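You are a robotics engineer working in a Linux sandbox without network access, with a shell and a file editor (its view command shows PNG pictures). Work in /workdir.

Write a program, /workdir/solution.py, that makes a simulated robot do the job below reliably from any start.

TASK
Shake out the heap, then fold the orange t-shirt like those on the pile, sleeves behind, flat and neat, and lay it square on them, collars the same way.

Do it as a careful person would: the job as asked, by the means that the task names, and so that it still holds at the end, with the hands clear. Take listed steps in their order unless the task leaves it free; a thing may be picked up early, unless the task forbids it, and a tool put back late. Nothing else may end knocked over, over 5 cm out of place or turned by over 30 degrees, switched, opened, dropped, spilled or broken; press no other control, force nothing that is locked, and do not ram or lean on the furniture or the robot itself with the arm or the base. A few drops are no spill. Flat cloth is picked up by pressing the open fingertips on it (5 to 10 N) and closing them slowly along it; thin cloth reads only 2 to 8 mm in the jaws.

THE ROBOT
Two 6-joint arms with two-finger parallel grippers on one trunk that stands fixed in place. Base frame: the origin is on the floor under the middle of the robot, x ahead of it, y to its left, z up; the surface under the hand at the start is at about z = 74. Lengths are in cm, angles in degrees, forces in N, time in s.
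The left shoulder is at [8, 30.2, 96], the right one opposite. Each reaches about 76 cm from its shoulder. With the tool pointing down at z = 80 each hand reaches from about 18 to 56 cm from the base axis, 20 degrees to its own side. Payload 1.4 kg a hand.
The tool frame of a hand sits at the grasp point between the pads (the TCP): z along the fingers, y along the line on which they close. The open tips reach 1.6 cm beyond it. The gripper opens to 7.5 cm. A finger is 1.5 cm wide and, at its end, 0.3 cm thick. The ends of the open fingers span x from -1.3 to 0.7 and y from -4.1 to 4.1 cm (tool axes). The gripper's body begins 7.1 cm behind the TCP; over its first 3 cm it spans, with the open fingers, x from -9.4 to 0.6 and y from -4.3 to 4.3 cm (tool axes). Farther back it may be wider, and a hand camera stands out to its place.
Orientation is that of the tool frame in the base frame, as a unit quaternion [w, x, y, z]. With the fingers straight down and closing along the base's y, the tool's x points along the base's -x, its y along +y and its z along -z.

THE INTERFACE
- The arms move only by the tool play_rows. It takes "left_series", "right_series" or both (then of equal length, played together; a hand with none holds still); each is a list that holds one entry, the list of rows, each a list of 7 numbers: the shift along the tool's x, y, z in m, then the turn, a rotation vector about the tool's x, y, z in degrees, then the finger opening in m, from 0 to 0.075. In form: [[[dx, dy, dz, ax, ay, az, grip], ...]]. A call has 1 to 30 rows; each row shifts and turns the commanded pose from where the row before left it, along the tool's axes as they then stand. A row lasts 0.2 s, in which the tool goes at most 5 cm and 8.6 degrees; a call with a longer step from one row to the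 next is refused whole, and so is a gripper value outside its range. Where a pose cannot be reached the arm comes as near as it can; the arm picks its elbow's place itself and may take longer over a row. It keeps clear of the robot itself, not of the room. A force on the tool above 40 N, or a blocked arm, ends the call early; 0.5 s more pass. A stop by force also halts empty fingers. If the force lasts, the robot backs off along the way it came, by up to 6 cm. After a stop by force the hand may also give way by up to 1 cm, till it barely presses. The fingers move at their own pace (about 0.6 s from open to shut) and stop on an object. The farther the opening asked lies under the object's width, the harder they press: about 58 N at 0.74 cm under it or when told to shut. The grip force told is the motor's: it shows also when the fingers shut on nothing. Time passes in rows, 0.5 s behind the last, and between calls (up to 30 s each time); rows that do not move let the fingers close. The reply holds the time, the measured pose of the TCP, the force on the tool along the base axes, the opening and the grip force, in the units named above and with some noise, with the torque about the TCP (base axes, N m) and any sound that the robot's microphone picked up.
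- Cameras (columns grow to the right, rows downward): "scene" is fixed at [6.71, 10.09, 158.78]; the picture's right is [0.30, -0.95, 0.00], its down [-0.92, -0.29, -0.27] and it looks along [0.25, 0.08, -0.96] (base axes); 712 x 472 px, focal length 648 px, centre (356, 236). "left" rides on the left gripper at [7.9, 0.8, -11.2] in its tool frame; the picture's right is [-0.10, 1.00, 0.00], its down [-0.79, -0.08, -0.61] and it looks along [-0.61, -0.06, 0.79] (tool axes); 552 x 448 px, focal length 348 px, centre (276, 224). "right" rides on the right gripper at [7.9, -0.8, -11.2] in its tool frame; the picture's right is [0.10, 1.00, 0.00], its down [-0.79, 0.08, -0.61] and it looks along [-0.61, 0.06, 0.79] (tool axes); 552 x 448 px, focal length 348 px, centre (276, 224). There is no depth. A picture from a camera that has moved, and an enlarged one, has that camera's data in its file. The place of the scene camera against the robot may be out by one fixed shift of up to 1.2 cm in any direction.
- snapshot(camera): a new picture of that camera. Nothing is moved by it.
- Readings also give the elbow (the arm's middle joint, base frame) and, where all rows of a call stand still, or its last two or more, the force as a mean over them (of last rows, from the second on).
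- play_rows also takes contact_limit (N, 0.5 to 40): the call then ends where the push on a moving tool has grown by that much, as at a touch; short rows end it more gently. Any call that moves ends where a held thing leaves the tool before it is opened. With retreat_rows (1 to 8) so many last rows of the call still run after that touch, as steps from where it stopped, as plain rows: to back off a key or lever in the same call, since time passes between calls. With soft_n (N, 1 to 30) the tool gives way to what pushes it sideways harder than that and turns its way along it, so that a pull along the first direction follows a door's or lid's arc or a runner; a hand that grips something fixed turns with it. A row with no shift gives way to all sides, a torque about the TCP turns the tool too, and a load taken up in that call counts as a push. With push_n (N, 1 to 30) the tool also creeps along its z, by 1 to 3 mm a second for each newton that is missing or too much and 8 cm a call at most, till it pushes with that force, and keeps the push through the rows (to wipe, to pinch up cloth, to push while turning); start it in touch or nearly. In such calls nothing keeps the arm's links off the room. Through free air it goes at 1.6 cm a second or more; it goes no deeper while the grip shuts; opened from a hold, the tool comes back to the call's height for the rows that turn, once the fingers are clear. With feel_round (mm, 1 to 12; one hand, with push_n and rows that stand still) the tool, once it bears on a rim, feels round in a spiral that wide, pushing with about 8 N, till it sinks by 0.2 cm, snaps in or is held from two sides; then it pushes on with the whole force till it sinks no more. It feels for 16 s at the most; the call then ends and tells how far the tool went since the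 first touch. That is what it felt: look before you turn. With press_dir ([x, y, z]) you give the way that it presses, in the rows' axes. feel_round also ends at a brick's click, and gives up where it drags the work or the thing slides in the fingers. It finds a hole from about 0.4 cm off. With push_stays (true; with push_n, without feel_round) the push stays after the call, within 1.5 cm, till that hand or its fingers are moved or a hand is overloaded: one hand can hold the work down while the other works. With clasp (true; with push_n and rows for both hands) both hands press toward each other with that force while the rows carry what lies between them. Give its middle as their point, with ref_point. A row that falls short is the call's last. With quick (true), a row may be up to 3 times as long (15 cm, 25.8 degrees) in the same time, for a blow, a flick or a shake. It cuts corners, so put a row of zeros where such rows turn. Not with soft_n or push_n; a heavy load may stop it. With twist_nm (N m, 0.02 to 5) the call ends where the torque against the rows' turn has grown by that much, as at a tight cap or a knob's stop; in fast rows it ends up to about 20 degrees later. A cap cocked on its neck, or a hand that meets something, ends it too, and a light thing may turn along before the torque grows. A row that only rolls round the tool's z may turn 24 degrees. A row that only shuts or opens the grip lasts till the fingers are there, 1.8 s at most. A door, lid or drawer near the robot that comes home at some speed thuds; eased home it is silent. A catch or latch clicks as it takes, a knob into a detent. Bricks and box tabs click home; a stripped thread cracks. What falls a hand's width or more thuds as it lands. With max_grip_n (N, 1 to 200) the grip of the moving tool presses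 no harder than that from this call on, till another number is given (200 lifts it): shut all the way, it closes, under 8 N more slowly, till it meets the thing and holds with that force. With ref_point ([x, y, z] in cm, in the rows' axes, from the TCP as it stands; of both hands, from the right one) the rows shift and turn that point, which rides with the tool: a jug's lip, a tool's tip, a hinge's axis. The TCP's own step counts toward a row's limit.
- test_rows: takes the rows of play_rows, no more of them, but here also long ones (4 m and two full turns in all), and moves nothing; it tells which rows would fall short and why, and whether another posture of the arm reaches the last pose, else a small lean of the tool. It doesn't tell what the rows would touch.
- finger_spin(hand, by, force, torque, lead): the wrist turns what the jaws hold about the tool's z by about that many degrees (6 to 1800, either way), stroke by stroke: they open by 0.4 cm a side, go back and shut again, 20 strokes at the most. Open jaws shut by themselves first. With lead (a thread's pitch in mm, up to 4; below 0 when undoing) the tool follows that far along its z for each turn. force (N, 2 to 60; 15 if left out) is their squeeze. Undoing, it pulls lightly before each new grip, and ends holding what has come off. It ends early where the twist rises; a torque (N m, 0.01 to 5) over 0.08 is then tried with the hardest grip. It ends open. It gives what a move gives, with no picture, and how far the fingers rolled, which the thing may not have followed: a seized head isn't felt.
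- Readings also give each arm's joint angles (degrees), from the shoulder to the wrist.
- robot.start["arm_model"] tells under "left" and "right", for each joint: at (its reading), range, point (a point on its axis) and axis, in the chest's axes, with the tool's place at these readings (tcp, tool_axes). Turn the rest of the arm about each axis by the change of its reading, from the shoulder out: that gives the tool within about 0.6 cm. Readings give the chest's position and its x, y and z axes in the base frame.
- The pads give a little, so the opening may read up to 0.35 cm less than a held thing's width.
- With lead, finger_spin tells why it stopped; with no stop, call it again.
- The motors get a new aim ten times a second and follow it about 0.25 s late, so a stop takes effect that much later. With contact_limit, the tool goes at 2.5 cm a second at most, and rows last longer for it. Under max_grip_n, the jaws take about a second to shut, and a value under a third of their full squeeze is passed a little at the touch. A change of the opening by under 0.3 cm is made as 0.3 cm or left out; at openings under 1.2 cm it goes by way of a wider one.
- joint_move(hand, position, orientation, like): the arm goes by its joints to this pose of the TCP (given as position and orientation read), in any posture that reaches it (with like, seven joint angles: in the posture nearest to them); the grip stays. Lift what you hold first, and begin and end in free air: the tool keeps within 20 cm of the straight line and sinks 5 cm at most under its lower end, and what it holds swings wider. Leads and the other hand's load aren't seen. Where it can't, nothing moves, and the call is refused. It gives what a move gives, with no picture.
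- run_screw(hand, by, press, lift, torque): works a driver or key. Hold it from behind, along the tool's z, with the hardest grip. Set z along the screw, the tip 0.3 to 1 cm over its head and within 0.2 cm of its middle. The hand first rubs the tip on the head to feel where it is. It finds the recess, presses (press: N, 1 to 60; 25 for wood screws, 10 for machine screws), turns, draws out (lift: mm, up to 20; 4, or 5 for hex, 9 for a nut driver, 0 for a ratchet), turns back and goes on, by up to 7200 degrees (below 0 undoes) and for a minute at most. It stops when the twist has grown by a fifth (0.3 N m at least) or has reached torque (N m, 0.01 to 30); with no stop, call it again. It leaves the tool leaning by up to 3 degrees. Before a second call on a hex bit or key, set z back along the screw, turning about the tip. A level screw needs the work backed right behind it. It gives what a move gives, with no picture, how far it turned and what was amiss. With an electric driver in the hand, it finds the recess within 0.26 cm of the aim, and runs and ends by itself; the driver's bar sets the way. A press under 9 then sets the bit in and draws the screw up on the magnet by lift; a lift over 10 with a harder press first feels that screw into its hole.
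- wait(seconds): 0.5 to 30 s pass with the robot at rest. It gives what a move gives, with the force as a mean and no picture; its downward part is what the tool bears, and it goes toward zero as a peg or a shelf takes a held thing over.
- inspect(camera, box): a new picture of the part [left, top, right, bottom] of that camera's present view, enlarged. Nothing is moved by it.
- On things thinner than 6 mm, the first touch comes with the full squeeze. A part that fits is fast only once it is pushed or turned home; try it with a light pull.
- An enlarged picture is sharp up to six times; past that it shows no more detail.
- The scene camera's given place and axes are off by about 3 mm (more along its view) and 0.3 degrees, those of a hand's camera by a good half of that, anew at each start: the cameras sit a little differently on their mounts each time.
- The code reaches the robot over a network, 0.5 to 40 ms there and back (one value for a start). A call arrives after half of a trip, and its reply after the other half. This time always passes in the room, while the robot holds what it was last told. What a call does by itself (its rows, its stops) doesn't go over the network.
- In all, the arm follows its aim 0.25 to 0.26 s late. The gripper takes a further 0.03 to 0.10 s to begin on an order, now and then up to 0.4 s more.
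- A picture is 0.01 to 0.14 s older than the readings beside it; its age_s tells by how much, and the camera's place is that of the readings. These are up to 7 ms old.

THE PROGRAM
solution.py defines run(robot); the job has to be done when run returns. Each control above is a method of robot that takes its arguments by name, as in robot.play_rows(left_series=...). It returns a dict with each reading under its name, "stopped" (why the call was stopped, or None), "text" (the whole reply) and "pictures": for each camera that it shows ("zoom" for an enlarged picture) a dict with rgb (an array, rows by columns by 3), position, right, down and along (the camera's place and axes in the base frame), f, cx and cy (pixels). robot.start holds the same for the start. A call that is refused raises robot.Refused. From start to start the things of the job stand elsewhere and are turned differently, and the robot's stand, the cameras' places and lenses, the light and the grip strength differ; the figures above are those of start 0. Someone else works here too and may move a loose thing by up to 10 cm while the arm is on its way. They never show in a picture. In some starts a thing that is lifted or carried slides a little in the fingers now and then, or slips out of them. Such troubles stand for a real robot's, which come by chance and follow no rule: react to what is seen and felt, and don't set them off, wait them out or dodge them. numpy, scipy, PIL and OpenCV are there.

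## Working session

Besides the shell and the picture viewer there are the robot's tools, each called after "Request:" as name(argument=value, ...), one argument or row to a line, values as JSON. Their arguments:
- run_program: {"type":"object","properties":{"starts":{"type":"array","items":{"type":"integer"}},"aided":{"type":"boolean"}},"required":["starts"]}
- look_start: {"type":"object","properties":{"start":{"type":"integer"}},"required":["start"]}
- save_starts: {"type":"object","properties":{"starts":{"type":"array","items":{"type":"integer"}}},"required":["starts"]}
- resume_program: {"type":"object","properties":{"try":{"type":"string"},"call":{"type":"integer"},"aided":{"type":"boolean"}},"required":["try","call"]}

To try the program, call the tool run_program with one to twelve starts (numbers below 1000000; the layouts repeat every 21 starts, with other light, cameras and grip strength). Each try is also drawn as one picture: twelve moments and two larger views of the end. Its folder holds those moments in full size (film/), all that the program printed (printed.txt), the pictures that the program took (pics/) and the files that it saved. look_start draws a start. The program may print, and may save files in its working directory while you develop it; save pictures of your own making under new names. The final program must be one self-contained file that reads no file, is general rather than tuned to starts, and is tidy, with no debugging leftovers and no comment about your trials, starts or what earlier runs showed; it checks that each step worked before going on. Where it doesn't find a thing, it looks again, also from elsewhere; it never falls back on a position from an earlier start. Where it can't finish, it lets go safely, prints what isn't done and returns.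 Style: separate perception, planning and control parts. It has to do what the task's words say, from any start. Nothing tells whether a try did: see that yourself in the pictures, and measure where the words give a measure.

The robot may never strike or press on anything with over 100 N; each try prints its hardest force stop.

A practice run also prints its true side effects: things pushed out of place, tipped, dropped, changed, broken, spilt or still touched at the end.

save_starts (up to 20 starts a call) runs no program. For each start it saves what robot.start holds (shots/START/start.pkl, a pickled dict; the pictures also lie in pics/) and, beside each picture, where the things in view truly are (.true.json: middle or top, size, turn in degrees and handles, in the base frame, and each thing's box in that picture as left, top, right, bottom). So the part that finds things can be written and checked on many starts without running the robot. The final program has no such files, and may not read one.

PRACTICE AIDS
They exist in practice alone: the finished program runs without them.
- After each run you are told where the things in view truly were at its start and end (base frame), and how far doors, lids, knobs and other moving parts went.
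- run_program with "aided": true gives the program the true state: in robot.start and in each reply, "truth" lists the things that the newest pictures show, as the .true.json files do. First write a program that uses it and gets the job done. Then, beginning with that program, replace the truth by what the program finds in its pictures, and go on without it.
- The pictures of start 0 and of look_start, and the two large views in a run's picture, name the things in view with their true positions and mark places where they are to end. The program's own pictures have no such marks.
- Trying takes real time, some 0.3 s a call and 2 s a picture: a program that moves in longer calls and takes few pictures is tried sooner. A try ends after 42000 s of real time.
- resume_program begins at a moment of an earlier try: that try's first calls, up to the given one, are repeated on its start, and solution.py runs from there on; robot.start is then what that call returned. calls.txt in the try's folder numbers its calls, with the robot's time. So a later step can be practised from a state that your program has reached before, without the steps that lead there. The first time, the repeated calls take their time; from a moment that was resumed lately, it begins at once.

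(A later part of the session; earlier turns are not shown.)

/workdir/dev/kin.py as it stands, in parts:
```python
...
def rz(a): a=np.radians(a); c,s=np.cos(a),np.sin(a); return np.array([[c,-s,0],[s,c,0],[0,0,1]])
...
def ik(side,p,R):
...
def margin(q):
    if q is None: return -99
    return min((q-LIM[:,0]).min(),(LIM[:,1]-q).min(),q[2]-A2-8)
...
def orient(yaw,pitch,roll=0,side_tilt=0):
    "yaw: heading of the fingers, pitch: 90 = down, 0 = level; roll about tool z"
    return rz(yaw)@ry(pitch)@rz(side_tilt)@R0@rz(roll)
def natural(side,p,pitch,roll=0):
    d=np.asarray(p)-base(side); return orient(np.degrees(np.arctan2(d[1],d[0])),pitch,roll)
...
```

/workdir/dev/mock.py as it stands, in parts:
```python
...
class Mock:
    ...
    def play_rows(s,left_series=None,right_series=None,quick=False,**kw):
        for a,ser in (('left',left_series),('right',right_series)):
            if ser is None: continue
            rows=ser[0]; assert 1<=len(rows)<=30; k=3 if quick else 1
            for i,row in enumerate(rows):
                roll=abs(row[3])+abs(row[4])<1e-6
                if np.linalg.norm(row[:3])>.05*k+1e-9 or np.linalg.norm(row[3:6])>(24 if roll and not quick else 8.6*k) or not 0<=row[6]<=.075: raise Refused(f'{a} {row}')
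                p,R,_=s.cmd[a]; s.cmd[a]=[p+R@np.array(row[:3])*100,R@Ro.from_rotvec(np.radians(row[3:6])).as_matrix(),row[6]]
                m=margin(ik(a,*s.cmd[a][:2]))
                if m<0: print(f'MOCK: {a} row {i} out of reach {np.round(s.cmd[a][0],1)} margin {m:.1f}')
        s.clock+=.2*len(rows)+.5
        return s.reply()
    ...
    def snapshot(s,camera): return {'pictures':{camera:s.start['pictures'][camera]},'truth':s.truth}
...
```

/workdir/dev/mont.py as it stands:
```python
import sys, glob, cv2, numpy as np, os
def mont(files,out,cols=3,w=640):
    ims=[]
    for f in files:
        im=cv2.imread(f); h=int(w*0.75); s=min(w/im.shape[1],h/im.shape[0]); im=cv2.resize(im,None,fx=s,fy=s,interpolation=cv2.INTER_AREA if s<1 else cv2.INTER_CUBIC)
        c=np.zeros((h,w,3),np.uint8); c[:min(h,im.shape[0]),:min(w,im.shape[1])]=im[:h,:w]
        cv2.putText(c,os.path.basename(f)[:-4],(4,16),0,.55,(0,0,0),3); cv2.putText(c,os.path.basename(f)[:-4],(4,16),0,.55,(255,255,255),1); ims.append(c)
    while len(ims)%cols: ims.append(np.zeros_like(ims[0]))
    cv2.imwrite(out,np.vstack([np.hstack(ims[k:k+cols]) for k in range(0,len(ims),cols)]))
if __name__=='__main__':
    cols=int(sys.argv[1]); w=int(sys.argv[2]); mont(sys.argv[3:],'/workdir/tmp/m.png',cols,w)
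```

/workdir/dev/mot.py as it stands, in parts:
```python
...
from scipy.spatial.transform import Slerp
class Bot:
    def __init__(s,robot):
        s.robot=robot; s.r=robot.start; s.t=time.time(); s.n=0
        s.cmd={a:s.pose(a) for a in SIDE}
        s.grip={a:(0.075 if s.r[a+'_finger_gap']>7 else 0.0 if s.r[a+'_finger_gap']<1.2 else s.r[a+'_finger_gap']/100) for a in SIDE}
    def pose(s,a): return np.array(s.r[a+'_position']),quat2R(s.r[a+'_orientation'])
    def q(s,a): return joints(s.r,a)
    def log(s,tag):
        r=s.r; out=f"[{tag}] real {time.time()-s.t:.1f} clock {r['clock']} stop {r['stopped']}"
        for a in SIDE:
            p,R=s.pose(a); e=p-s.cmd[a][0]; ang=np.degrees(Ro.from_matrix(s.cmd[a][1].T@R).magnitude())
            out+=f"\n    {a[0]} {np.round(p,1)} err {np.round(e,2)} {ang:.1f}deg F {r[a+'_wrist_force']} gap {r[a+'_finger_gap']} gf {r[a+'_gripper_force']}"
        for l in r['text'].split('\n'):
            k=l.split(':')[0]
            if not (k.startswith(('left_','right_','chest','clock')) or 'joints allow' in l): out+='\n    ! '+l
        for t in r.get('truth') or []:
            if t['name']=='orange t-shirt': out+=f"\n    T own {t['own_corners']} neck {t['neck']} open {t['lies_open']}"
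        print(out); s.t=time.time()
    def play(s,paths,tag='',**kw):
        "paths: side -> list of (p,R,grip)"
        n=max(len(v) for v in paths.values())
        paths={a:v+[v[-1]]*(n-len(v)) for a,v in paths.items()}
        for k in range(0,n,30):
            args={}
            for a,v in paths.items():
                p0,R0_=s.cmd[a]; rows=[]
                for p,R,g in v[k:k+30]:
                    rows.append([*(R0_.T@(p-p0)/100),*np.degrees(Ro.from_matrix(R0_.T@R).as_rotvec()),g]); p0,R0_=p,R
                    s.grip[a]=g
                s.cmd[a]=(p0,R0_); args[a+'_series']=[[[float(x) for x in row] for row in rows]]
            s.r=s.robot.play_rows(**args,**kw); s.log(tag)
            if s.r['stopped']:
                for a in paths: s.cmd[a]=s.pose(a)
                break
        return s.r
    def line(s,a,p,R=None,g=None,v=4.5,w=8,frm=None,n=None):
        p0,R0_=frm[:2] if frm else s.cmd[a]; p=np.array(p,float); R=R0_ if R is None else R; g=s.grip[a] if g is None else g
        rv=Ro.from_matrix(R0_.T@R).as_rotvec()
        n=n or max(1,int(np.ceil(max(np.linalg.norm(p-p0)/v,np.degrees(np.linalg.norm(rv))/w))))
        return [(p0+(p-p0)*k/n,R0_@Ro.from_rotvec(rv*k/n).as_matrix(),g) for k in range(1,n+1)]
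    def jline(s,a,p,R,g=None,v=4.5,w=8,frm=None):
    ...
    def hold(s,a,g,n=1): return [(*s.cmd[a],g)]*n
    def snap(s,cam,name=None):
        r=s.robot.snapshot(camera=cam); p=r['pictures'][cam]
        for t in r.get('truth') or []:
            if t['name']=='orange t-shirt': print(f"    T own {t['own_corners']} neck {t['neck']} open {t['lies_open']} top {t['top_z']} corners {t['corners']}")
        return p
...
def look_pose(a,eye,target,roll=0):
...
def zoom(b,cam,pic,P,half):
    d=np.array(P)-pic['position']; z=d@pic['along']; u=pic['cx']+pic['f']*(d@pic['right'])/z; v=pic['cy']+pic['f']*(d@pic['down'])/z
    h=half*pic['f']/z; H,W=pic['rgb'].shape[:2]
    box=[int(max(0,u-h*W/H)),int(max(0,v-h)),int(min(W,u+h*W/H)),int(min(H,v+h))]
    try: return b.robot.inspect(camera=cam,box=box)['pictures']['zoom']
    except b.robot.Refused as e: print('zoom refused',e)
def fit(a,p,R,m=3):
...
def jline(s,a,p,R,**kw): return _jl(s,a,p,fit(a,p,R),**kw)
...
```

View /workdir/tmp/m.png

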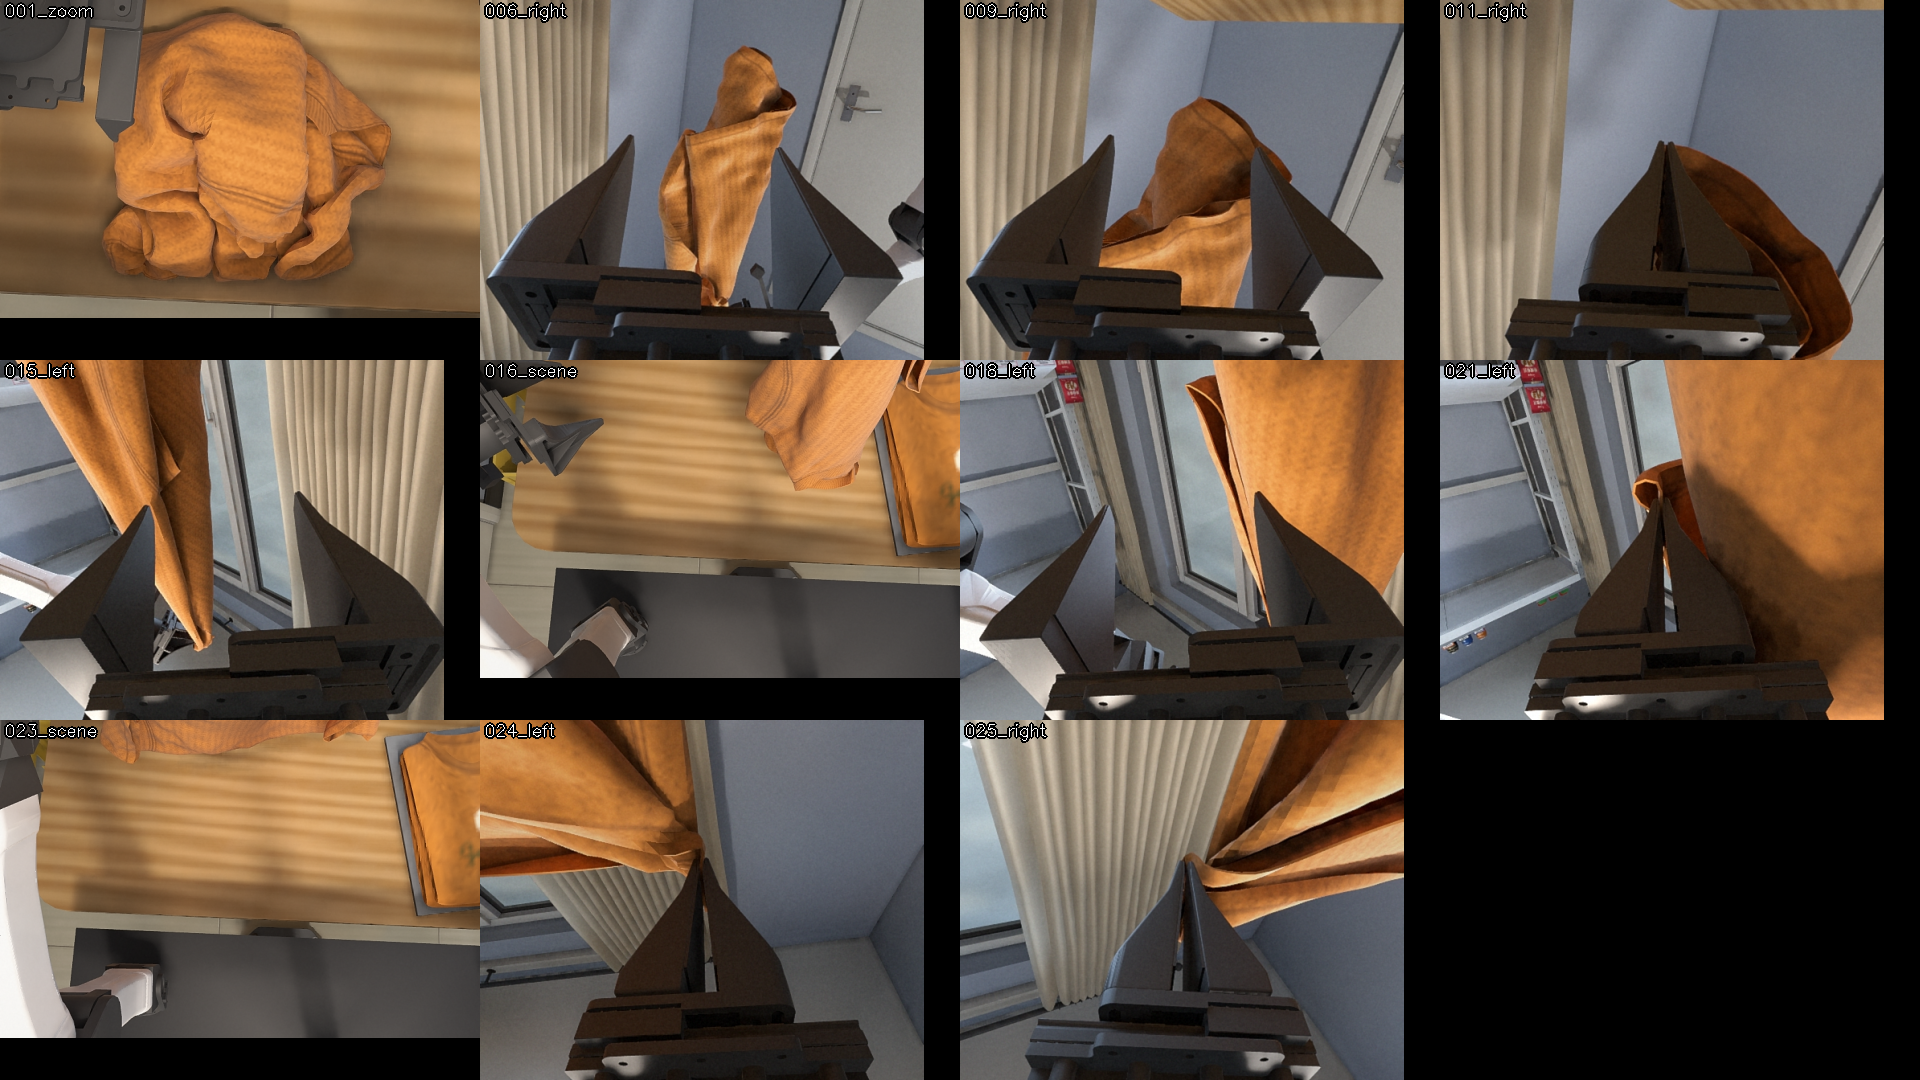

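```bash
cd /workdir
cat runs/007_start13/calls.txt | tail -6; python3 - <<'E'
s=open('/workdir/dev/mot.py').read()
s=s.replace("class Bot:","import builtins\ndef print(*a):\n    with open('log.txt','a') as f: builtins.print(*a,file=f)\nnp.set_printoptions(suppress=True)\nclass Bot:",1)
s=s.replace("        print(out); s.t=time.time()","        print(out); s.t=time.time()\n        s.hist[r['clock']]=(dict(s.cmd),dict(s.grip)); pickle.dump(s.hist,open('cmd.pkl','wb'))")
s=s.replace("s.t=time.time(); s.n=0","s.t=time.time(); s.n=0; s.hist={}")
s=s.replace("    def pose(s,a):","    def restore(s,run):\n        h=pickle.load(open(f'/workdir/runs/{run}/cmd.pkl','rb')); k=min(h,key=lambda c:abs(c-s.r['clock'])); print('restore',k,s.r['clock']); s.cmd,s.grip=map(dict,h[k]); s.hist={c:v for c,v in h.items() if c<=k}\n    def pose(s,a):",1)
open('/workdir/dev/mot.py','w').write(s)
E
cat >> dev/mot.py <<'E'
def pitched(a,p,want,roll=0,m=3):
    "radial orientation with the pitch nearest to want"
    for d in range(0,150):
        for pt in (want-d,want+d):
            R=natural(a,p,pt,roll)
            if margin(ik(a,p,R))>m: return R
    raise RuntimeError(f'unreachable {a} {p}')
E
cat > solution.py <<'E'
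import sys; sys.path.insert(0,'/workdir/dev')
from mot import *
def run(robot):
    b=Bot(robot); L,Rr='left','right'
    pl=np.array([50,32,140.]); pr=np.array([50,-10,140.])
    b.cmd={L:(pl,fit(L,pl,natural(L,pl,-10))),Rr:(pr,fit(Rr,pr,natural(Rr,pr,-12)))}; b.grip={L:0,Rr:0}
    def both(pts,half=22.5,yc=12):
        return {a:[(np.array([x,yc+s*half,z]),pitched(a,[x,yc+s*half,z],pt),0.0) for x,z,pt in pts] for a,s in ((L,1),(Rr,-1))}
    t=both([(30,142,-10)])
    b.play({a:b.jline(a,*t[a][0][:2]) for a in t},'back')
    b.snap('scene')
    b.play(both([(42,143,-12),(55,140,-12),(63,133,-10),(65,120,5),(63,107,22),(58,97,35),(52,92,45)]),'fling',quick=True)
    b.snap('scene')
    t=both([(24,79,70)])
    b.play({a:b.line(a,*t[a][0][:2],v=3) for a in t},'drag')
    b.snap('scene')
    path={}
    for a,y in ((L,45),(Rr,-35)):
        path[a]=b.hold(a,0.04,2); path[a]+=b.line(a,b.cmd[a][0]+[-3,0,10],g=.04); p=np.array([30,y,118.])
        path[a]+=b.jline(a,p,pitched(a,p,50),frm=path[a][-1],g=.075)
    b.play(path,'release')
    pic=b.snap('scene'); zoom(b,'scene',pic,[40,12,74],18)
    for a,eye in ((L,[45,25,135]),(Rr,[45,-10,135])):
        m,p,R=look_pose(a,np.array(eye,float),[50,12,74]); print(m,p)
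    b.snap('left'); b.snap('right')
E
(cd tmp && python3 ../dev/mock.py 13; tail -2 log.txt)
```

```text
16 26.1 s play_rows
17 26.1 s snapshot
18 28.8 s play_rows
19 28.8 s snapshot
20 28.8 s snapshot
21 28.8 s snapshot
MOCK: left row 1 out of reach [ 31.9  34.2 106.8] margin -8.2
MOCK: left row 2 out of reach [ 33.   34.9 110.7] margin -20.0
MOCK: left row 3 out of reach [ 33.7  35.3 114.6] margin -99.0
MOCK: left row 4 out of reach [ 34.1  35.5 118.6] margin -99.0
MOCK: right row 0 out of reach [ 28.7   3.  102.6] margin -10.1
MOCK: right row 1 out of reach [ 30.1   5.  106.1] margin -99.0
MOCK: right row 2 out of reach [ 31.3   6.5 109.6] margin -99.0
MOCK: right row 3 out of reach [ 32.2   7.7 113.3] margin -99.0
MOCK: right row 4 out of reach [ 32.8   8.5 117.1] margin -99.0
MOCK: left row 0 out of reach [ 33.1  35.1 106.6] margin -6.0
MOCK: left row 5 out of reach [-15.   34.7  98.8] margin -36.0
MOCK: left row 6 out of reach [-18.9  34.9 105.5] margin -44.2
MOCK: right row 0 out of reach [ 31.5   3.6 106.1] margin -99.0
MOCK: right row 6 out of reach [-20.2  -1.4 108.1] margin -2.4
MOCK: left row 0 out of reach [-19.6  35.  108.3] margin -44.9
MOCK: left row 1 out of reach [-20.3  35.1 111. ] margin -45.4
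MOCK: left row 2 out of reach [-21.1  35.2 113.7] margin -45.9
MOCK: left row 3 out of reach [-21.8  35.3 116.4] margin -46.3
MOCK: left row 4 out of reach [-22.5  35.4 119.1] margin -46.7
MOCK: left row 5 out of reach [-23.3  35.5 121.8] margin -46.9
MOCK: left row 6 out of reach [-24.   35.6 124.5] margin -47.2
MOCK: left row 7 out of reach [-24.7  35.7 127.2] margin -47.3
MOCK: left row 8 out of reach [-25.4  35.8 129.9] margin -47.4
MOCK: left row 9 out of reach [-26.2  36.  132.6] margin -47.5
MOCK: left row 10 out of reach [-26.9  36.1 135.3] margin -47.6
MOCK: right row 0 out of reach [-20.9  -0.3 110.6] margin -4.1
MOCK: right row 1 out of reach [-21.5   0.7 113.2] margin -6.0
MOCK: right row 2 out of reach [-22.2   1.7 115.7] margin -8.0
MOCK: right row 3 out of reach [-22.9   2.7 118.2] margin -10.3
MOCK: right row 4 out of reach [-23.6   3.8 120.7] margin -12.6
MOCK: right row 5 out of reach [-24.3   4.8 123.2] margin -15.1
MOCK: right row 6 out of reach [-24.9   5.8 125.8] margin -17.8
MOCK: right row 7 out of reach [-25.6   6.8 128.3] margin -20.4
MOCK: right row 8 out of reach [-26.3   7.8 130.8] margin -23.1
MOCK: right row 9 out of reach [-27.    8.9 133.3] margin -25.9
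MOCK: right row 10 out of reach [-27.6   9.9 135.9] margin -99.0
MOCK: left row 0 out of reach [-26.9  36.1 135.3] margin -47.6
MOCK: left row 1 out of reach [-26.9  36.1 135.3] margin -47.6
MOCK: left row 2 out of reach [-23.4  36.1 135.8] margin -46.6
MOCK: left row 3 out of reach [-20.   36.1 136.2] margin -45.0
MOCK: left row 4 out of reach [-16.5  36.1 136.6] margin -41.5
MOCK: left row 5 out of reach [-13.4  37.2 133.9] margin -24.4
MOCK: left row 6 out of reach [-10.3  38.4 131.4] margin -34.4
MOCK: left row 7 out of reach [ -7.2  39.6 129.3] margin -67.8
MOCK: left row 8 out of reach [ -4.   40.8 127.4] margin -70.1
MOCK: left row 9 out of reach [ -0.9  41.9 125.8] margin -68.0
MOCK: left row 10 out of reach [  2.1  43.1 124.5] margin -65.2
MOCK: left row 11 out of reach [  5.   44.2 123.5] margin -63.0
MOCK: left row 12 out of reach [  7.8  45.2 122.8] margin -61.5
MOCK: left row 13 out of reach [ 10.5  46.1 122.3] margin -60.9
MOCK: left row 14 out of reach [ 10.5  46.1 122.3] margin -60.9
MOCK: right row 0 out of reach [-27.6   9.9 135.9] margin -99.0
MOCK: right row 1 out of reach [-27.6   9.9 135.9] margin -99.0
MOCK: right row 2 out of reach [-24.2  10.4 136.1] margin -26.3
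MOCK: right row 3 out of reach [-20.7  10.8 136.2] margin -99.0
MOCK: right row 4 out of reach [-17.3  11.3 136.4] margin -99.0
MOCK: right row 5 out of reach [-15.    9.4 133.3] margin -8.0
MOCK: right row 6 out of reach [-12.5   7.  130.7] margin -2.1
MOCK: right row 7 out of reach [ -9.8   4.2 128.6] margin -33.4
MOCK: right row 8 out of reach [ -6.9   1.1 127.2] margin -52.3
MOCK: right row 9 out of reach [ -3.9  -2.  126.4] margin -62.5
MOCK: right row 10 out of reach [ -0.7  -5.1 126.4] margin -69.8
MOCK: right row 11 out of reach [  2.5  -8.  126.9] margin -76.8
MOCK: right row 12 out of reach [  5.7 -10.5 128.1] margin -84.9
MOCK: right row 13 out of reach [  8.8 -12.7 129.8] margin -84.6
MOCK: right row 14 out of reach [ 11.9 -14.2 131.9] margin -99.0
    T own [[21.8, 26.9, 74.2], [25.0, 25.0, 74.1], [22.0, 18.7, 77.0], [22.1, 20.0, 74.4]] neck [37.4, 20.5, 81.9] open 0.12 top 88.1 corners [[36.2, 10.9, 75.1], [40.3, 31.2, 80.8], [22.2, 32.8, 75.5], [23.6, 13.1, 74.5]]
    T own [[21.8, 26.9, 74.2], [25.0, 25.0, 74.1], [22.0, 18.7, 77.0], [22.1, 20.0, 74.4]] neck [37.4, 20.5, 81.9] open 0.12 top 88.1 corners [[36.2, 10.9, 75.1], [40.3, 31.2, 80.8], [22.2, 32.8, 75.5], [23.6, 13.1, 74.5]]
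```

```bash
cd /workdir && python3 - <<'E'
s=open('/workdir/dev/mock.py').read()
s=s.replace("                if m<0: print(f'MOCK: {a} row {i} out of reach {np.round(s.cmd[a][0],1)} margin {m:.1f}')\n","")
open('/workdir/dev/mock.py','w').write(s)
s=open('/workdir/dev/mot.py').read()
s=s.replace("                    s.grip[a]=g\n","                    s.grip[a]=g\n                    if margin(ik(a,p,R))<0: print('WARN reach',tag,a,np.round(p,1),round(margin(ik(a,p,R)),1))\n")
open('/workdir/dev/mot.py','w').write(s)
E
cat > dev/dry.sh <<'E'
#!/bin/bash
mkdir -p /workdir/tmp/dry; cd /workdir/tmp/dry; rm -f log.txt; python3 /workdir/dev/mock.py "$@" 2>&1 | tail -8; grep WARN log.txt | head -12; grep clock log.txt | tail -1
E
chmod +x dev/dry.sh; dev/dry.sh 13
```

```text
[release] real 0.0 clock 9.6 stop None
```

Request:
resume_program(
  try="007_start13",
  call=18,
  aided=true,
)

```text
start 13: the program ran to its end; ended at 37 s after 11 calls; force stops 0; side effects: none; picture: runs/008_start13/film.png
truly, at the start (base frame, cm): orange t-shirt middle [31.6, 22.6, 78.6], its own corners (two of the hem, then the upper outer ends) [[21.8, 26.9, 74.2], [25.0, 25.0, 74.1], [22.0, 18.7, 77.0], [22.1, 20.0, 74.4]], the middle of its top edge [37.4, 20.5, 81.9], 12% lying open; folded orange t-shirt middle [43.3, -32.0, 77.9], turned -79.0 degrees; folded orange t-shirt middle [42.6, -31.5, 76.0], turned -82.0 degrees; shirt board middle [43.1, -31.8, 74.5], turned -81.0 degrees
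truly, at the end (base frame, cm): orange t-shirt middle [51.3, 13.4, 74.8], its own corners (two of the hem, then the upper outer ends) [[24.4, 35.5, 74.2], [24.9, -10.9, 74.2], [54.5, -2.8, 75.0], [59.4, 41.8, 74.2]], the middle of its top edge [41.2, 12.3, 74.2], 57% lying open; folded orange t-shirt middle [42.6, -31.5, 76.0], turned -82.0 degrees; folded orange t-shirt middle [43.3, -32.0, 77.9], turned -79.0 degrees; shirt board middle [43.1, -31.8, 74.5], turned -81.0 degrees
```

```bash
cd /workdir; cut -c1-170 runs/008_start13/log.txt; python3 dev/mont.py 3 620 $(ls runs/008_start13/pics/*.png | tail -7)
```

```text
[back] real 10.2 clock 30.3 stop None
    l [ 29.6  33.8 142.9] err [-0.35 -0.7   0.86] 2.8deg F [-1.3, -1.2, 1.0] gap 0.17 gf 56.7
    r [ 29.9 -10.4 142.9] err [-0.13  0.15  0.86] 1.7deg F [-0.4, 0.9, 2.3] gap 0.19 gf 57.5
    T own [[28.5, 33.8, 143.9], [32.3, -8.5, 141.2], [25.7, -5.6, 91.8], [27.1, 32.8, 89.7]] neck [29.4, 12.0, 79.3] open 0.1
    T own [[28.4, 33.8, 143.9], [32.3, -8.5, 141.2], [25.4, -5.9, 91.8], [26.8, 32.7, 89.7]] neck [29.1, 11.9, 79.3] open 0.1 top 146.5 corners [[26.2, -10.8, 106.3], [31
[fling] real 16.6 clock 32.2 stop None
    l [51.9 33.4 90.7] err [-0.12 -1.06 -1.32] 3.1deg F [5.0, -1.0, -2.5] gap 0.17 gf 56.8
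    r [51.4 -9.6 90.6] err [-0.56  0.95 -1.37] 2.4deg F [5.4, 2.9, -1.6] gap 0.19 gf 57.4
    T own [[51.6, 33.3, 90.3], [52.9, -9.6, 87.6], [55.3, -2.5, 75.2], [59.4, 41.6, 74.4]] neck [42.3, 12.3, 74.2] open 0.4
    T own [[51.6, 33.3, 90.3], [52.9, -9.6, 87.6], [55.3, -2.5, 75.2], [59.4, 41.6, 74.4]] neck [42.3, 12.3, 74.2] open 0.4 top 92.6 corners [[52.0, -10.1, 88.3], [73.4, 
[drag] real 25.2 clock 35.0 stop None
    l [24.8 34.  79.2] err [ 0.75 -0.49  0.19] 1.3deg F [3.7, -3.2, 0.0] gap 0.17 gf 56.8
    r [ 24.5 -10.3  79. ] err [0.46 0.17 0.05] 0.6deg F [3.0, 3.3, -0.9] gap 0.19 gf 57.1
    ! left hand out of reach, approached as far as the arm can: row 11 (row 11: the arm would meet the robot's body; short by 0.9 cm and 1.0 degrees)
    ! right hand out of reach, approached as far as the arm can: row 11 (row 11: the arm would meet the robot's body; short by 0.4 cm and 0.0 degrees)
    T own [[24.3, 34.0, 78.5], [25.4, -11.0, 76.2], [54.4, -2.8, 75.1], [59.4, 41.8, 74.2]] neck [41.2, 12.3, 74.2] open 0.54
    T own [[24.3, 34.0, 78.5], [25.5, -11.0, 76.2], [54.4, -2.8, 75.1], [59.4, 41.8, 74.2]] neck [41.2, 12.3, 74.2] open 0.54 top 80.1 corners [[25.1, -11.5, 77.3], [65.2
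[release] real 12.3 clock 36.7 stop None
    l [24.2 34.5 82.6] err [ -5.81 -10.48 -35.43] 26.0deg F [-0.4, -3.2, -1.5] gap 3.97 gf 0.0
    r [ 23.  -10.2  85.7] err [ -6.97  24.85 -32.29] 61.8deg F [0.6, -0.8, -2.5] gap 3.99 gf 0.0
    ! left hand out of reach, approached as far as the arm can: row 4 (row 4: the arm would meet the robot's body; short by 3.5 cm and 0.0 degrees)
    T own [[24.4, 35.5, 74.2], [24.9, -10.9, 74.2], [54.5, -2.8, 75.0], [59.4, 41.8, 74.2]] neck [41.2, 12.3, 74.2] open 0.57
    T own [[24.4, 35.5, 74.2], [24.9, -10.9, 74.2], [54.5, -2.8, 75.0], [59.4, 41.8, 74.2]] neck [41.2, 12.3, 74.2] open 0.57 top 78.6 corners [[24.9, -11.8, 74.9], [65.3
-4.551380344740698 [ 46.59238478  22.47274342 121.59972818]
-2.8143462809297572 [ 46.62695888  -5.51308786 122.12713613]
    T own [[24.4, 35.5, 74.2], [24.9, -10.9, 74.2], [54.5, -2.8, 75.0], [59.4, 41.8, 74.2]] neck [41.2, 12.3, 74.2] open 0.57 top 78.6 corners [[24.9, -11.8, 74.9], [65.3
    T own [[24.4, 35.5, 74.2], [24.9, -10.9, 74.2], [54.5, -2.8, 75.0], [59.4, 41.8, 74.2]] neck [41.2, 12.3, 74.2] open 0.57 top 78.6 corners [[24.9, -11.8, 74.9], [65.3
```

View /workdir/tmp/m.png

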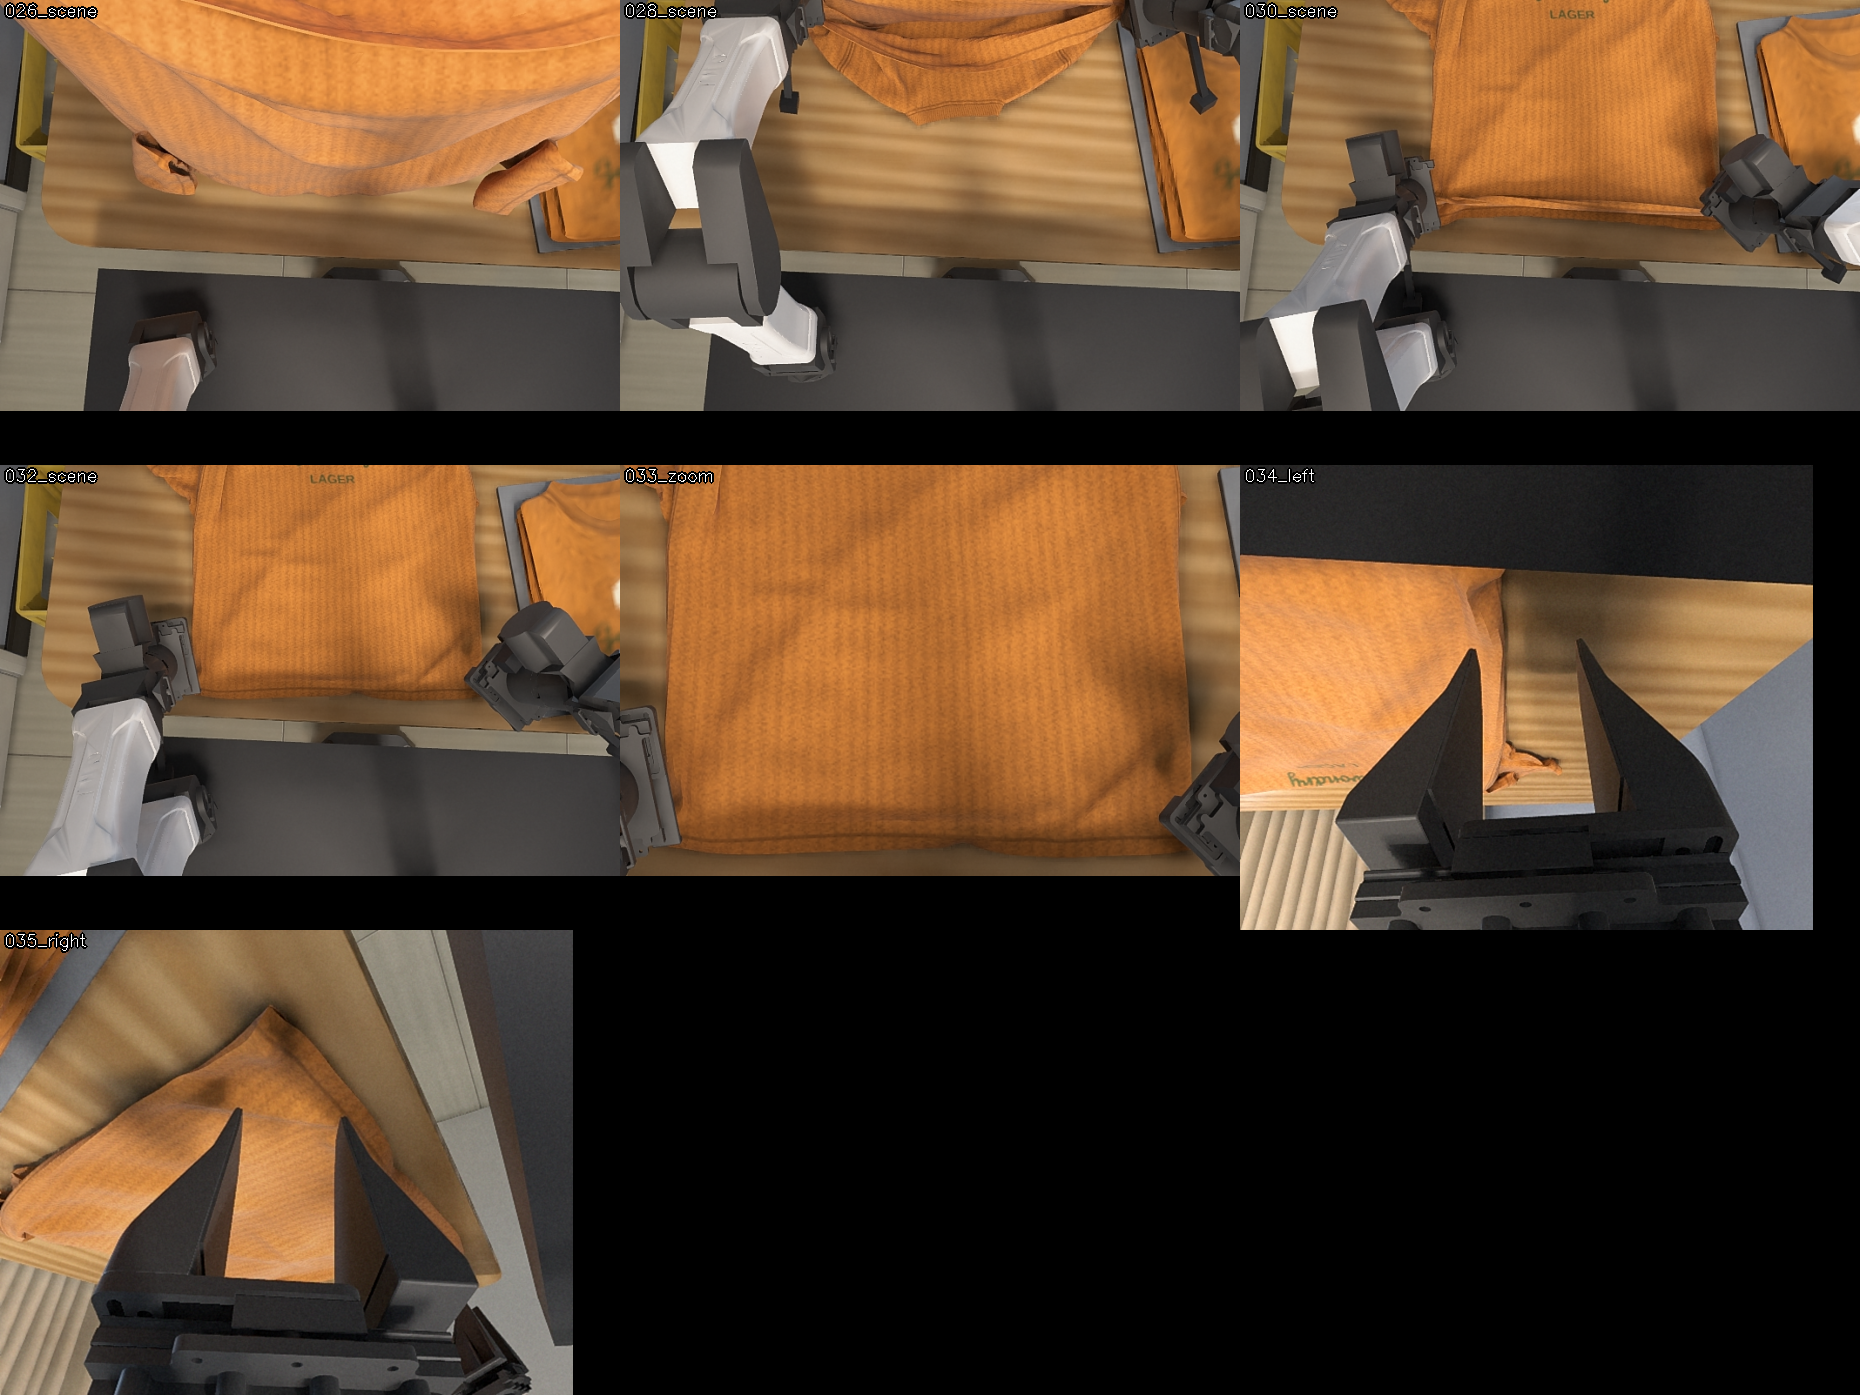

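```bash
cd /workdir && cat > solution.py <<'E'
import sys,re; sys.path.insert(0,'/workdir/dev')
from mot import *
def run(robot):
    b=Bot(robot); L,Rr='left','right'
    p=np.array([40,-35,105.]); pl=np.array([35,45,105.])
    b.play({Rr:b.jline(Rr,p,pitched(Rr,p,70)),L:b.jline(L,pl,pitched(L,pl,70))},'away')
    def rows(a,poses):
        p0,R0_=b.cmd[a]; out=[]
        for p,R in poses:
            out.append([float(v) for v in (*(R0_.T@(p-p0)/100),*np.degrees(Ro.from_matrix(R0_.T@R).as_rotvec()),0.075)]); p0,R0_=p,R
        return [out]
    res=[]
    if robot.start['left_position'][0]<25:
      for y in (30,5,50):
        for z in (76,82,88,94):
          for pitch,roll in ((90,0),(90,60),(90,-60),(90,100),(70,0),(105,0),(50,0)):
            poses=[(np.array([x,y,z],float),natural(L,[x,y,z],pitch,roll)) for x in range(38,9,-1)]
            t=robot.test_rows(left_series=rows(L,poses))['text']
            m=re.search(r'\(row (\d+): ([^;]*)',t)
            res.append((y,z,pitch,roll,39-int(m.group(1)) if m else None,m.group(2) if m else ''))
            print(res[-1])
      pickle.dump(res,open('plate.pkl','wb'))
    th={}
    for cam in ('scene','right'):
        for t in robot.snapshot(camera=cam)['truth']: th.setdefault(t['name'],t)
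    P=th.get('shirt board') or th['folded orange t-shirt']; print(P)
    c=np.array(P['centre']); a=P['yaw']+90; u=rz(a)@[0,1,0]
    p=c-u*19.5; p[2]=90; R=orient(a-10,85,80)
    R=fit(Rr,p*[1,1,0]+[0,0,76],orient(a,90,90))
    b.play({Rr:b.jline(Rr,p,R)},'over')
    b.play({Rr:b.line(Rr,p*[1,1,0]+[0,0,78],R)},'down')
    b.play({Rr:b.line(Rr,p*[1,1,0]+[0,0,73.5],R,v=.5)},'touch',contact_limit=4)
    b.snap('right')
    b.play({Rr:b.line(Rr,b.cmd[Rr][0]+[0,0,0.4])},'ease')
    b.play({Rr:b.line(Rr,b.cmd[Rr][0]+u*8,v=1)},'push')
    b.snap('right');b.snap('scene')
    b.play({Rr:b.line(Rr,b.cmd[Rr][0]+u*8,v=1)},'push')
    b.snap('right');b.snap('scene')
    b.play({Rr:b.line(Rr,b.cmd[Rr][0]-u*2+[0,0,10])},'up')
E
```

```text
(no output)
```

Request:
run_program(
  starts=[0,8,14],
  aided=true,
)

```text
start 0: the program ran to its end; ended at 19 s after 99 calls; force stops 0; side effects: shirt board was pushed out of place; picture: runs/009_start0/film.png
truly, at the start (base frame, cm): orange t-shirt middle [32.4, 16.4, 78.6], its own corners (two of the hem, then the upper outer ends) [[42.2, 12.1, 74.2], [39.0, 14.0, 74.1], [42.0, 20.3, 77.0], [41.9, 18.9, 74.4]], the middle of its top edge [26.6, 18.5, 81.9], 12% lying open
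truly, at the end (base frame, cm): orange t-shirt middle [32.4, 16.4, 78.6], its own corners (two of the hem, then the upper outer ends) [[42.2, 12.1, 74.2], [39.0, 14.0, 74.1], [42.0, 20.3, 77.0], [41.9, 18.9, 74.4]], the middle of its top edge [26.6, 18.5, 81.9], 12% lying open; folded orange t-shirt middle [50.6, -29.7, 77.9], turned -105.0 degrees; folded orange t-shirt middle [50.2, -29.0, 76.0], turned -107.0 degrees; shirt board middle [50.6, -29.5, 74.5], turned -106.0 degrees

start 8: the program ran to its end; ended at 14 s after 15 calls; force stops 0; side effects: shirt board was pushed out of place; picture: runs/009_start8/film.png
truly, at the start (base frame, cm): orange t-shirt middle [27.6, 20.5, 78.1], its own corners (two of the hem, then the upper outer ends) [[37.1, 21.8, 74.9], [26.8, 18.3, 74.1], [36.3, 31.2, 74.8], [35.2, 14.1, 74.1]], the middle of its top edge [17.0, 23.9, 74.4], 12% lying open; folded orange t-shirt middle [42.7, -32.8, 77.9], turned -85.0 degrees; folded orange t-shirt middle [42.1, -32.3, 76.0], turned -88.0 degrees; shirt board middle [42.6, -32.6, 74.5], turned -86.0 degrees
truly, at the end (base frame, cm): orange t-shirt middle [27.6, 20.5, 78.1], its own corners (two of the hem, then the upper outer ends) [[37.1, 21.8, 74.9], [26.8, 18.3, 74.1], [36.3, 31.2, 74.8], [35.2, 14.1, 74.1]], the middle of its top edge [17.0, 23.9, 74.4], 12% lying open; folded orange t-shirt middle [43.1, -22.8, 77.9], turned -88.0 degrees; folded orange t-shirt middle [42.5, -22.3, 76.0], turned -91.0 degrees; shirt board middle [43.0, -22.6, 74.5], turned -89.0 degrees

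start 14: the program ran to its end; ended at 15 s after 99 calls; force stops 0; side effects: shirt board was pushed out of place; picture: runs/009_start14/film.png
truly, at the start (base frame, cm): orange t-shirt middle [27.6, 20.5, 78.1], its own corners (two of the hem, then the upper outer ends) [[37.1, 21.8, 74.9], [26.8, 18.3, 74.1], [36.3, 31.2, 74.8], [35.2, 14.1, 74.1]], the middle of its top edge [17.0, 23.9, 74.4], 12% lying open; folded orange t-shirt middle [42.6, -34.0, 77.9], turned -81.0 degrees; folded orange t-shirt middle [41.9, -33.6, 76.0], turned -83.0 degrees; shirt board middle [42.4, -33.8, 74.5], turned -82.0 degrees
truly, at the end (base frame, cm): orange t-shirt middle [27.6, 20.5, 78.1], its own corners (two of the hem, then the upper outer ends) [[37.1, 21.8, 74.9], [26.8, 18.3, 74.1], [36.3, 31.2, 74.8], [35.2, 14.1, 74.1]], the middle of its top edge [17.0, 23.9, 74.4], 12% lying open; folded orange t-shirt middle [41.1, -23.8, 77.9], turned -78.0 degrees; folded orange t-shirt middle [40.4, -23.3, 76.0], turned -80.0 degrees; shirt board middle [40.9, -23.6, 74.5], turned -79.0 degrees
```

```bash
cd /workdir; python3 - <<'E'
import pickle
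res=pickle.load(open('runs/009_start0/plate.pkl','rb'))
from collections import OrderedDict
d=OrderedDict()
for y,z,p,r,x,w in res: d.setdefault((y,z),[]).append(f"{p}/{r}:{x}{'B' if 'body' in w else 'J' if 'joint' in w else 'S' if 'stretch' in w else '?'+w if w else ''}")
for k,v in d.items(): print(k,' '.join(v))
E
grep -v '^(' runs/009_start8/log.txt | grep -v '    [lT] ' | cut -c1-150; python3 dev/mont.py 3 480 $(ls runs/009_start8/pics/*.png | tail -3)
```

```text
(30, 76) 90/0:20B 90/60:21B 90/-60:21B 90/100:23B 70/0:30B 105/0:16B 50/0:31B
(30, 82) 90/0:22B 90/60:21B 90/-60:21B 90/100:22B 70/0:23B 105/0:19B 50/0:31B
(30, 88) 90/0:21B 90/60:17B 90/-60:17B 90/100:18B 70/0:26B 105/0:18B 50/0:27B
(30, 94) 90/0:16B 90/60:16B 90/-60:16B 90/100:17B 70/0:23B 105/0:14B 50/0:28B
(5, 76) 90/0:21B 90/60:25B 90/-60:17B 90/100:27B 70/0:24B 105/0:21B 50/0:25B
(5, 82) 90/0:21B 90/60:23B 90/-60:17B 90/100:23B 70/0:21B 105/0:20B 50/0:25B
(5, 88) 90/0:None 90/60:None 90/-60:None 90/100:None 70/0:None 105/0:38J 50/0:None
(5, 94) 90/0:None 90/60:None 90/-60:None 90/100:None 70/0:None 105/0:38J 50/0:None
(50, 76) 90/0:None 90/60:None 90/-60:None 90/100:18B 70/0:27B 105/0:None 50/0:29B
(50, 82) 90/0:None 90/60:None 90/-60:None 90/100:15B 70/0:10B 105/0:None 50/0:29B
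(50, 88) 90/0:None 90/60:None 90/-60:None 90/100:None 70/0:10B 105/0:None 50/0:13B
(50, 94) 90/0:None 90/60:None 90/-60:None 90/100:None 70/0:None 105/0:38J 50/0:16B
[away] real 0.9 clock 1.6 stop None
    r [ 40.2 -35.1 104.6] err [ 0.23 -0.07 -0.38] 0.6deg F [-0.9, 1.2, -2.1] gap 7.5 gf 0.1
{'name': 'shirt board', 'centre': [42.6, -32.6, 74.5], 'size': [31.0, 38.0, 1.0], 'yaw': -86.0, 'tilt': 0, 'foot_top_z': [74.0, 75.0]}
[over] real 2.6 clock 4.3 stop None
    r [ 43.6 -52.1  90.2] err [-0.32 -0.03  0.17] 1.8deg F [-8.1, 4.6, -2.4] gap 7.5 gf 0.1
[down] real 0.6 clock 5.4 stop None
    r [ 43.4 -52.   78.7] err [-0.58  0.1   0.73] 1.4deg F [0.9, -0.1, 1.8] gap 7.5 gf 0.1
[touch] real 1.4 clock 7.9 stop stopped in row 9 (right hand): the force on the tool changed by as much as was asked; the commanded pose now lies on t
    r [ 44.2 -52.6  75.8] err [ 0.27 -0.51  2.29] 1.2deg F [-0.5, -0.3, 1.5] gap 7.5 gf 0.0
    ! stopped in row 9 (right hand): the force on the tool changed by as much as was asked; the commanded pose now lies on the row's line, as far alon
[ease] real 1.3 clock 8.7 stop None
    r [ 44.2 -52.6  75.8] err [-0.02 -0.01 -0.38] 0.0deg F [-0.4, -0.5, -0.7] gap 7.5 gf 0.1
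[push] real 1.6 clock 11.0 stop None
    r [ 43.7 -46.2  75.8] err [ 0.02 -1.66 -0.43] 2.9deg F [4.8, -7.2, -1.4] gap 7.5 gf 0.1
[push] real 3.1 clock 13.3 stop None
    r [ 43.2 -38.2  75.7] err [ 0.05 -1.58 -0.53] 2.6deg F [4.8, -4.7, -1.4] gap 7.5 gf 0.1
[up] real 1.7 clock 14.5 stop None
    r [ 43.9 -38.7  85.4] err [ 0.68 -0.13 -0.8 ] 1.0deg F [0.3, -0.5, -1.8] gap 7.5 gf 0.0
```

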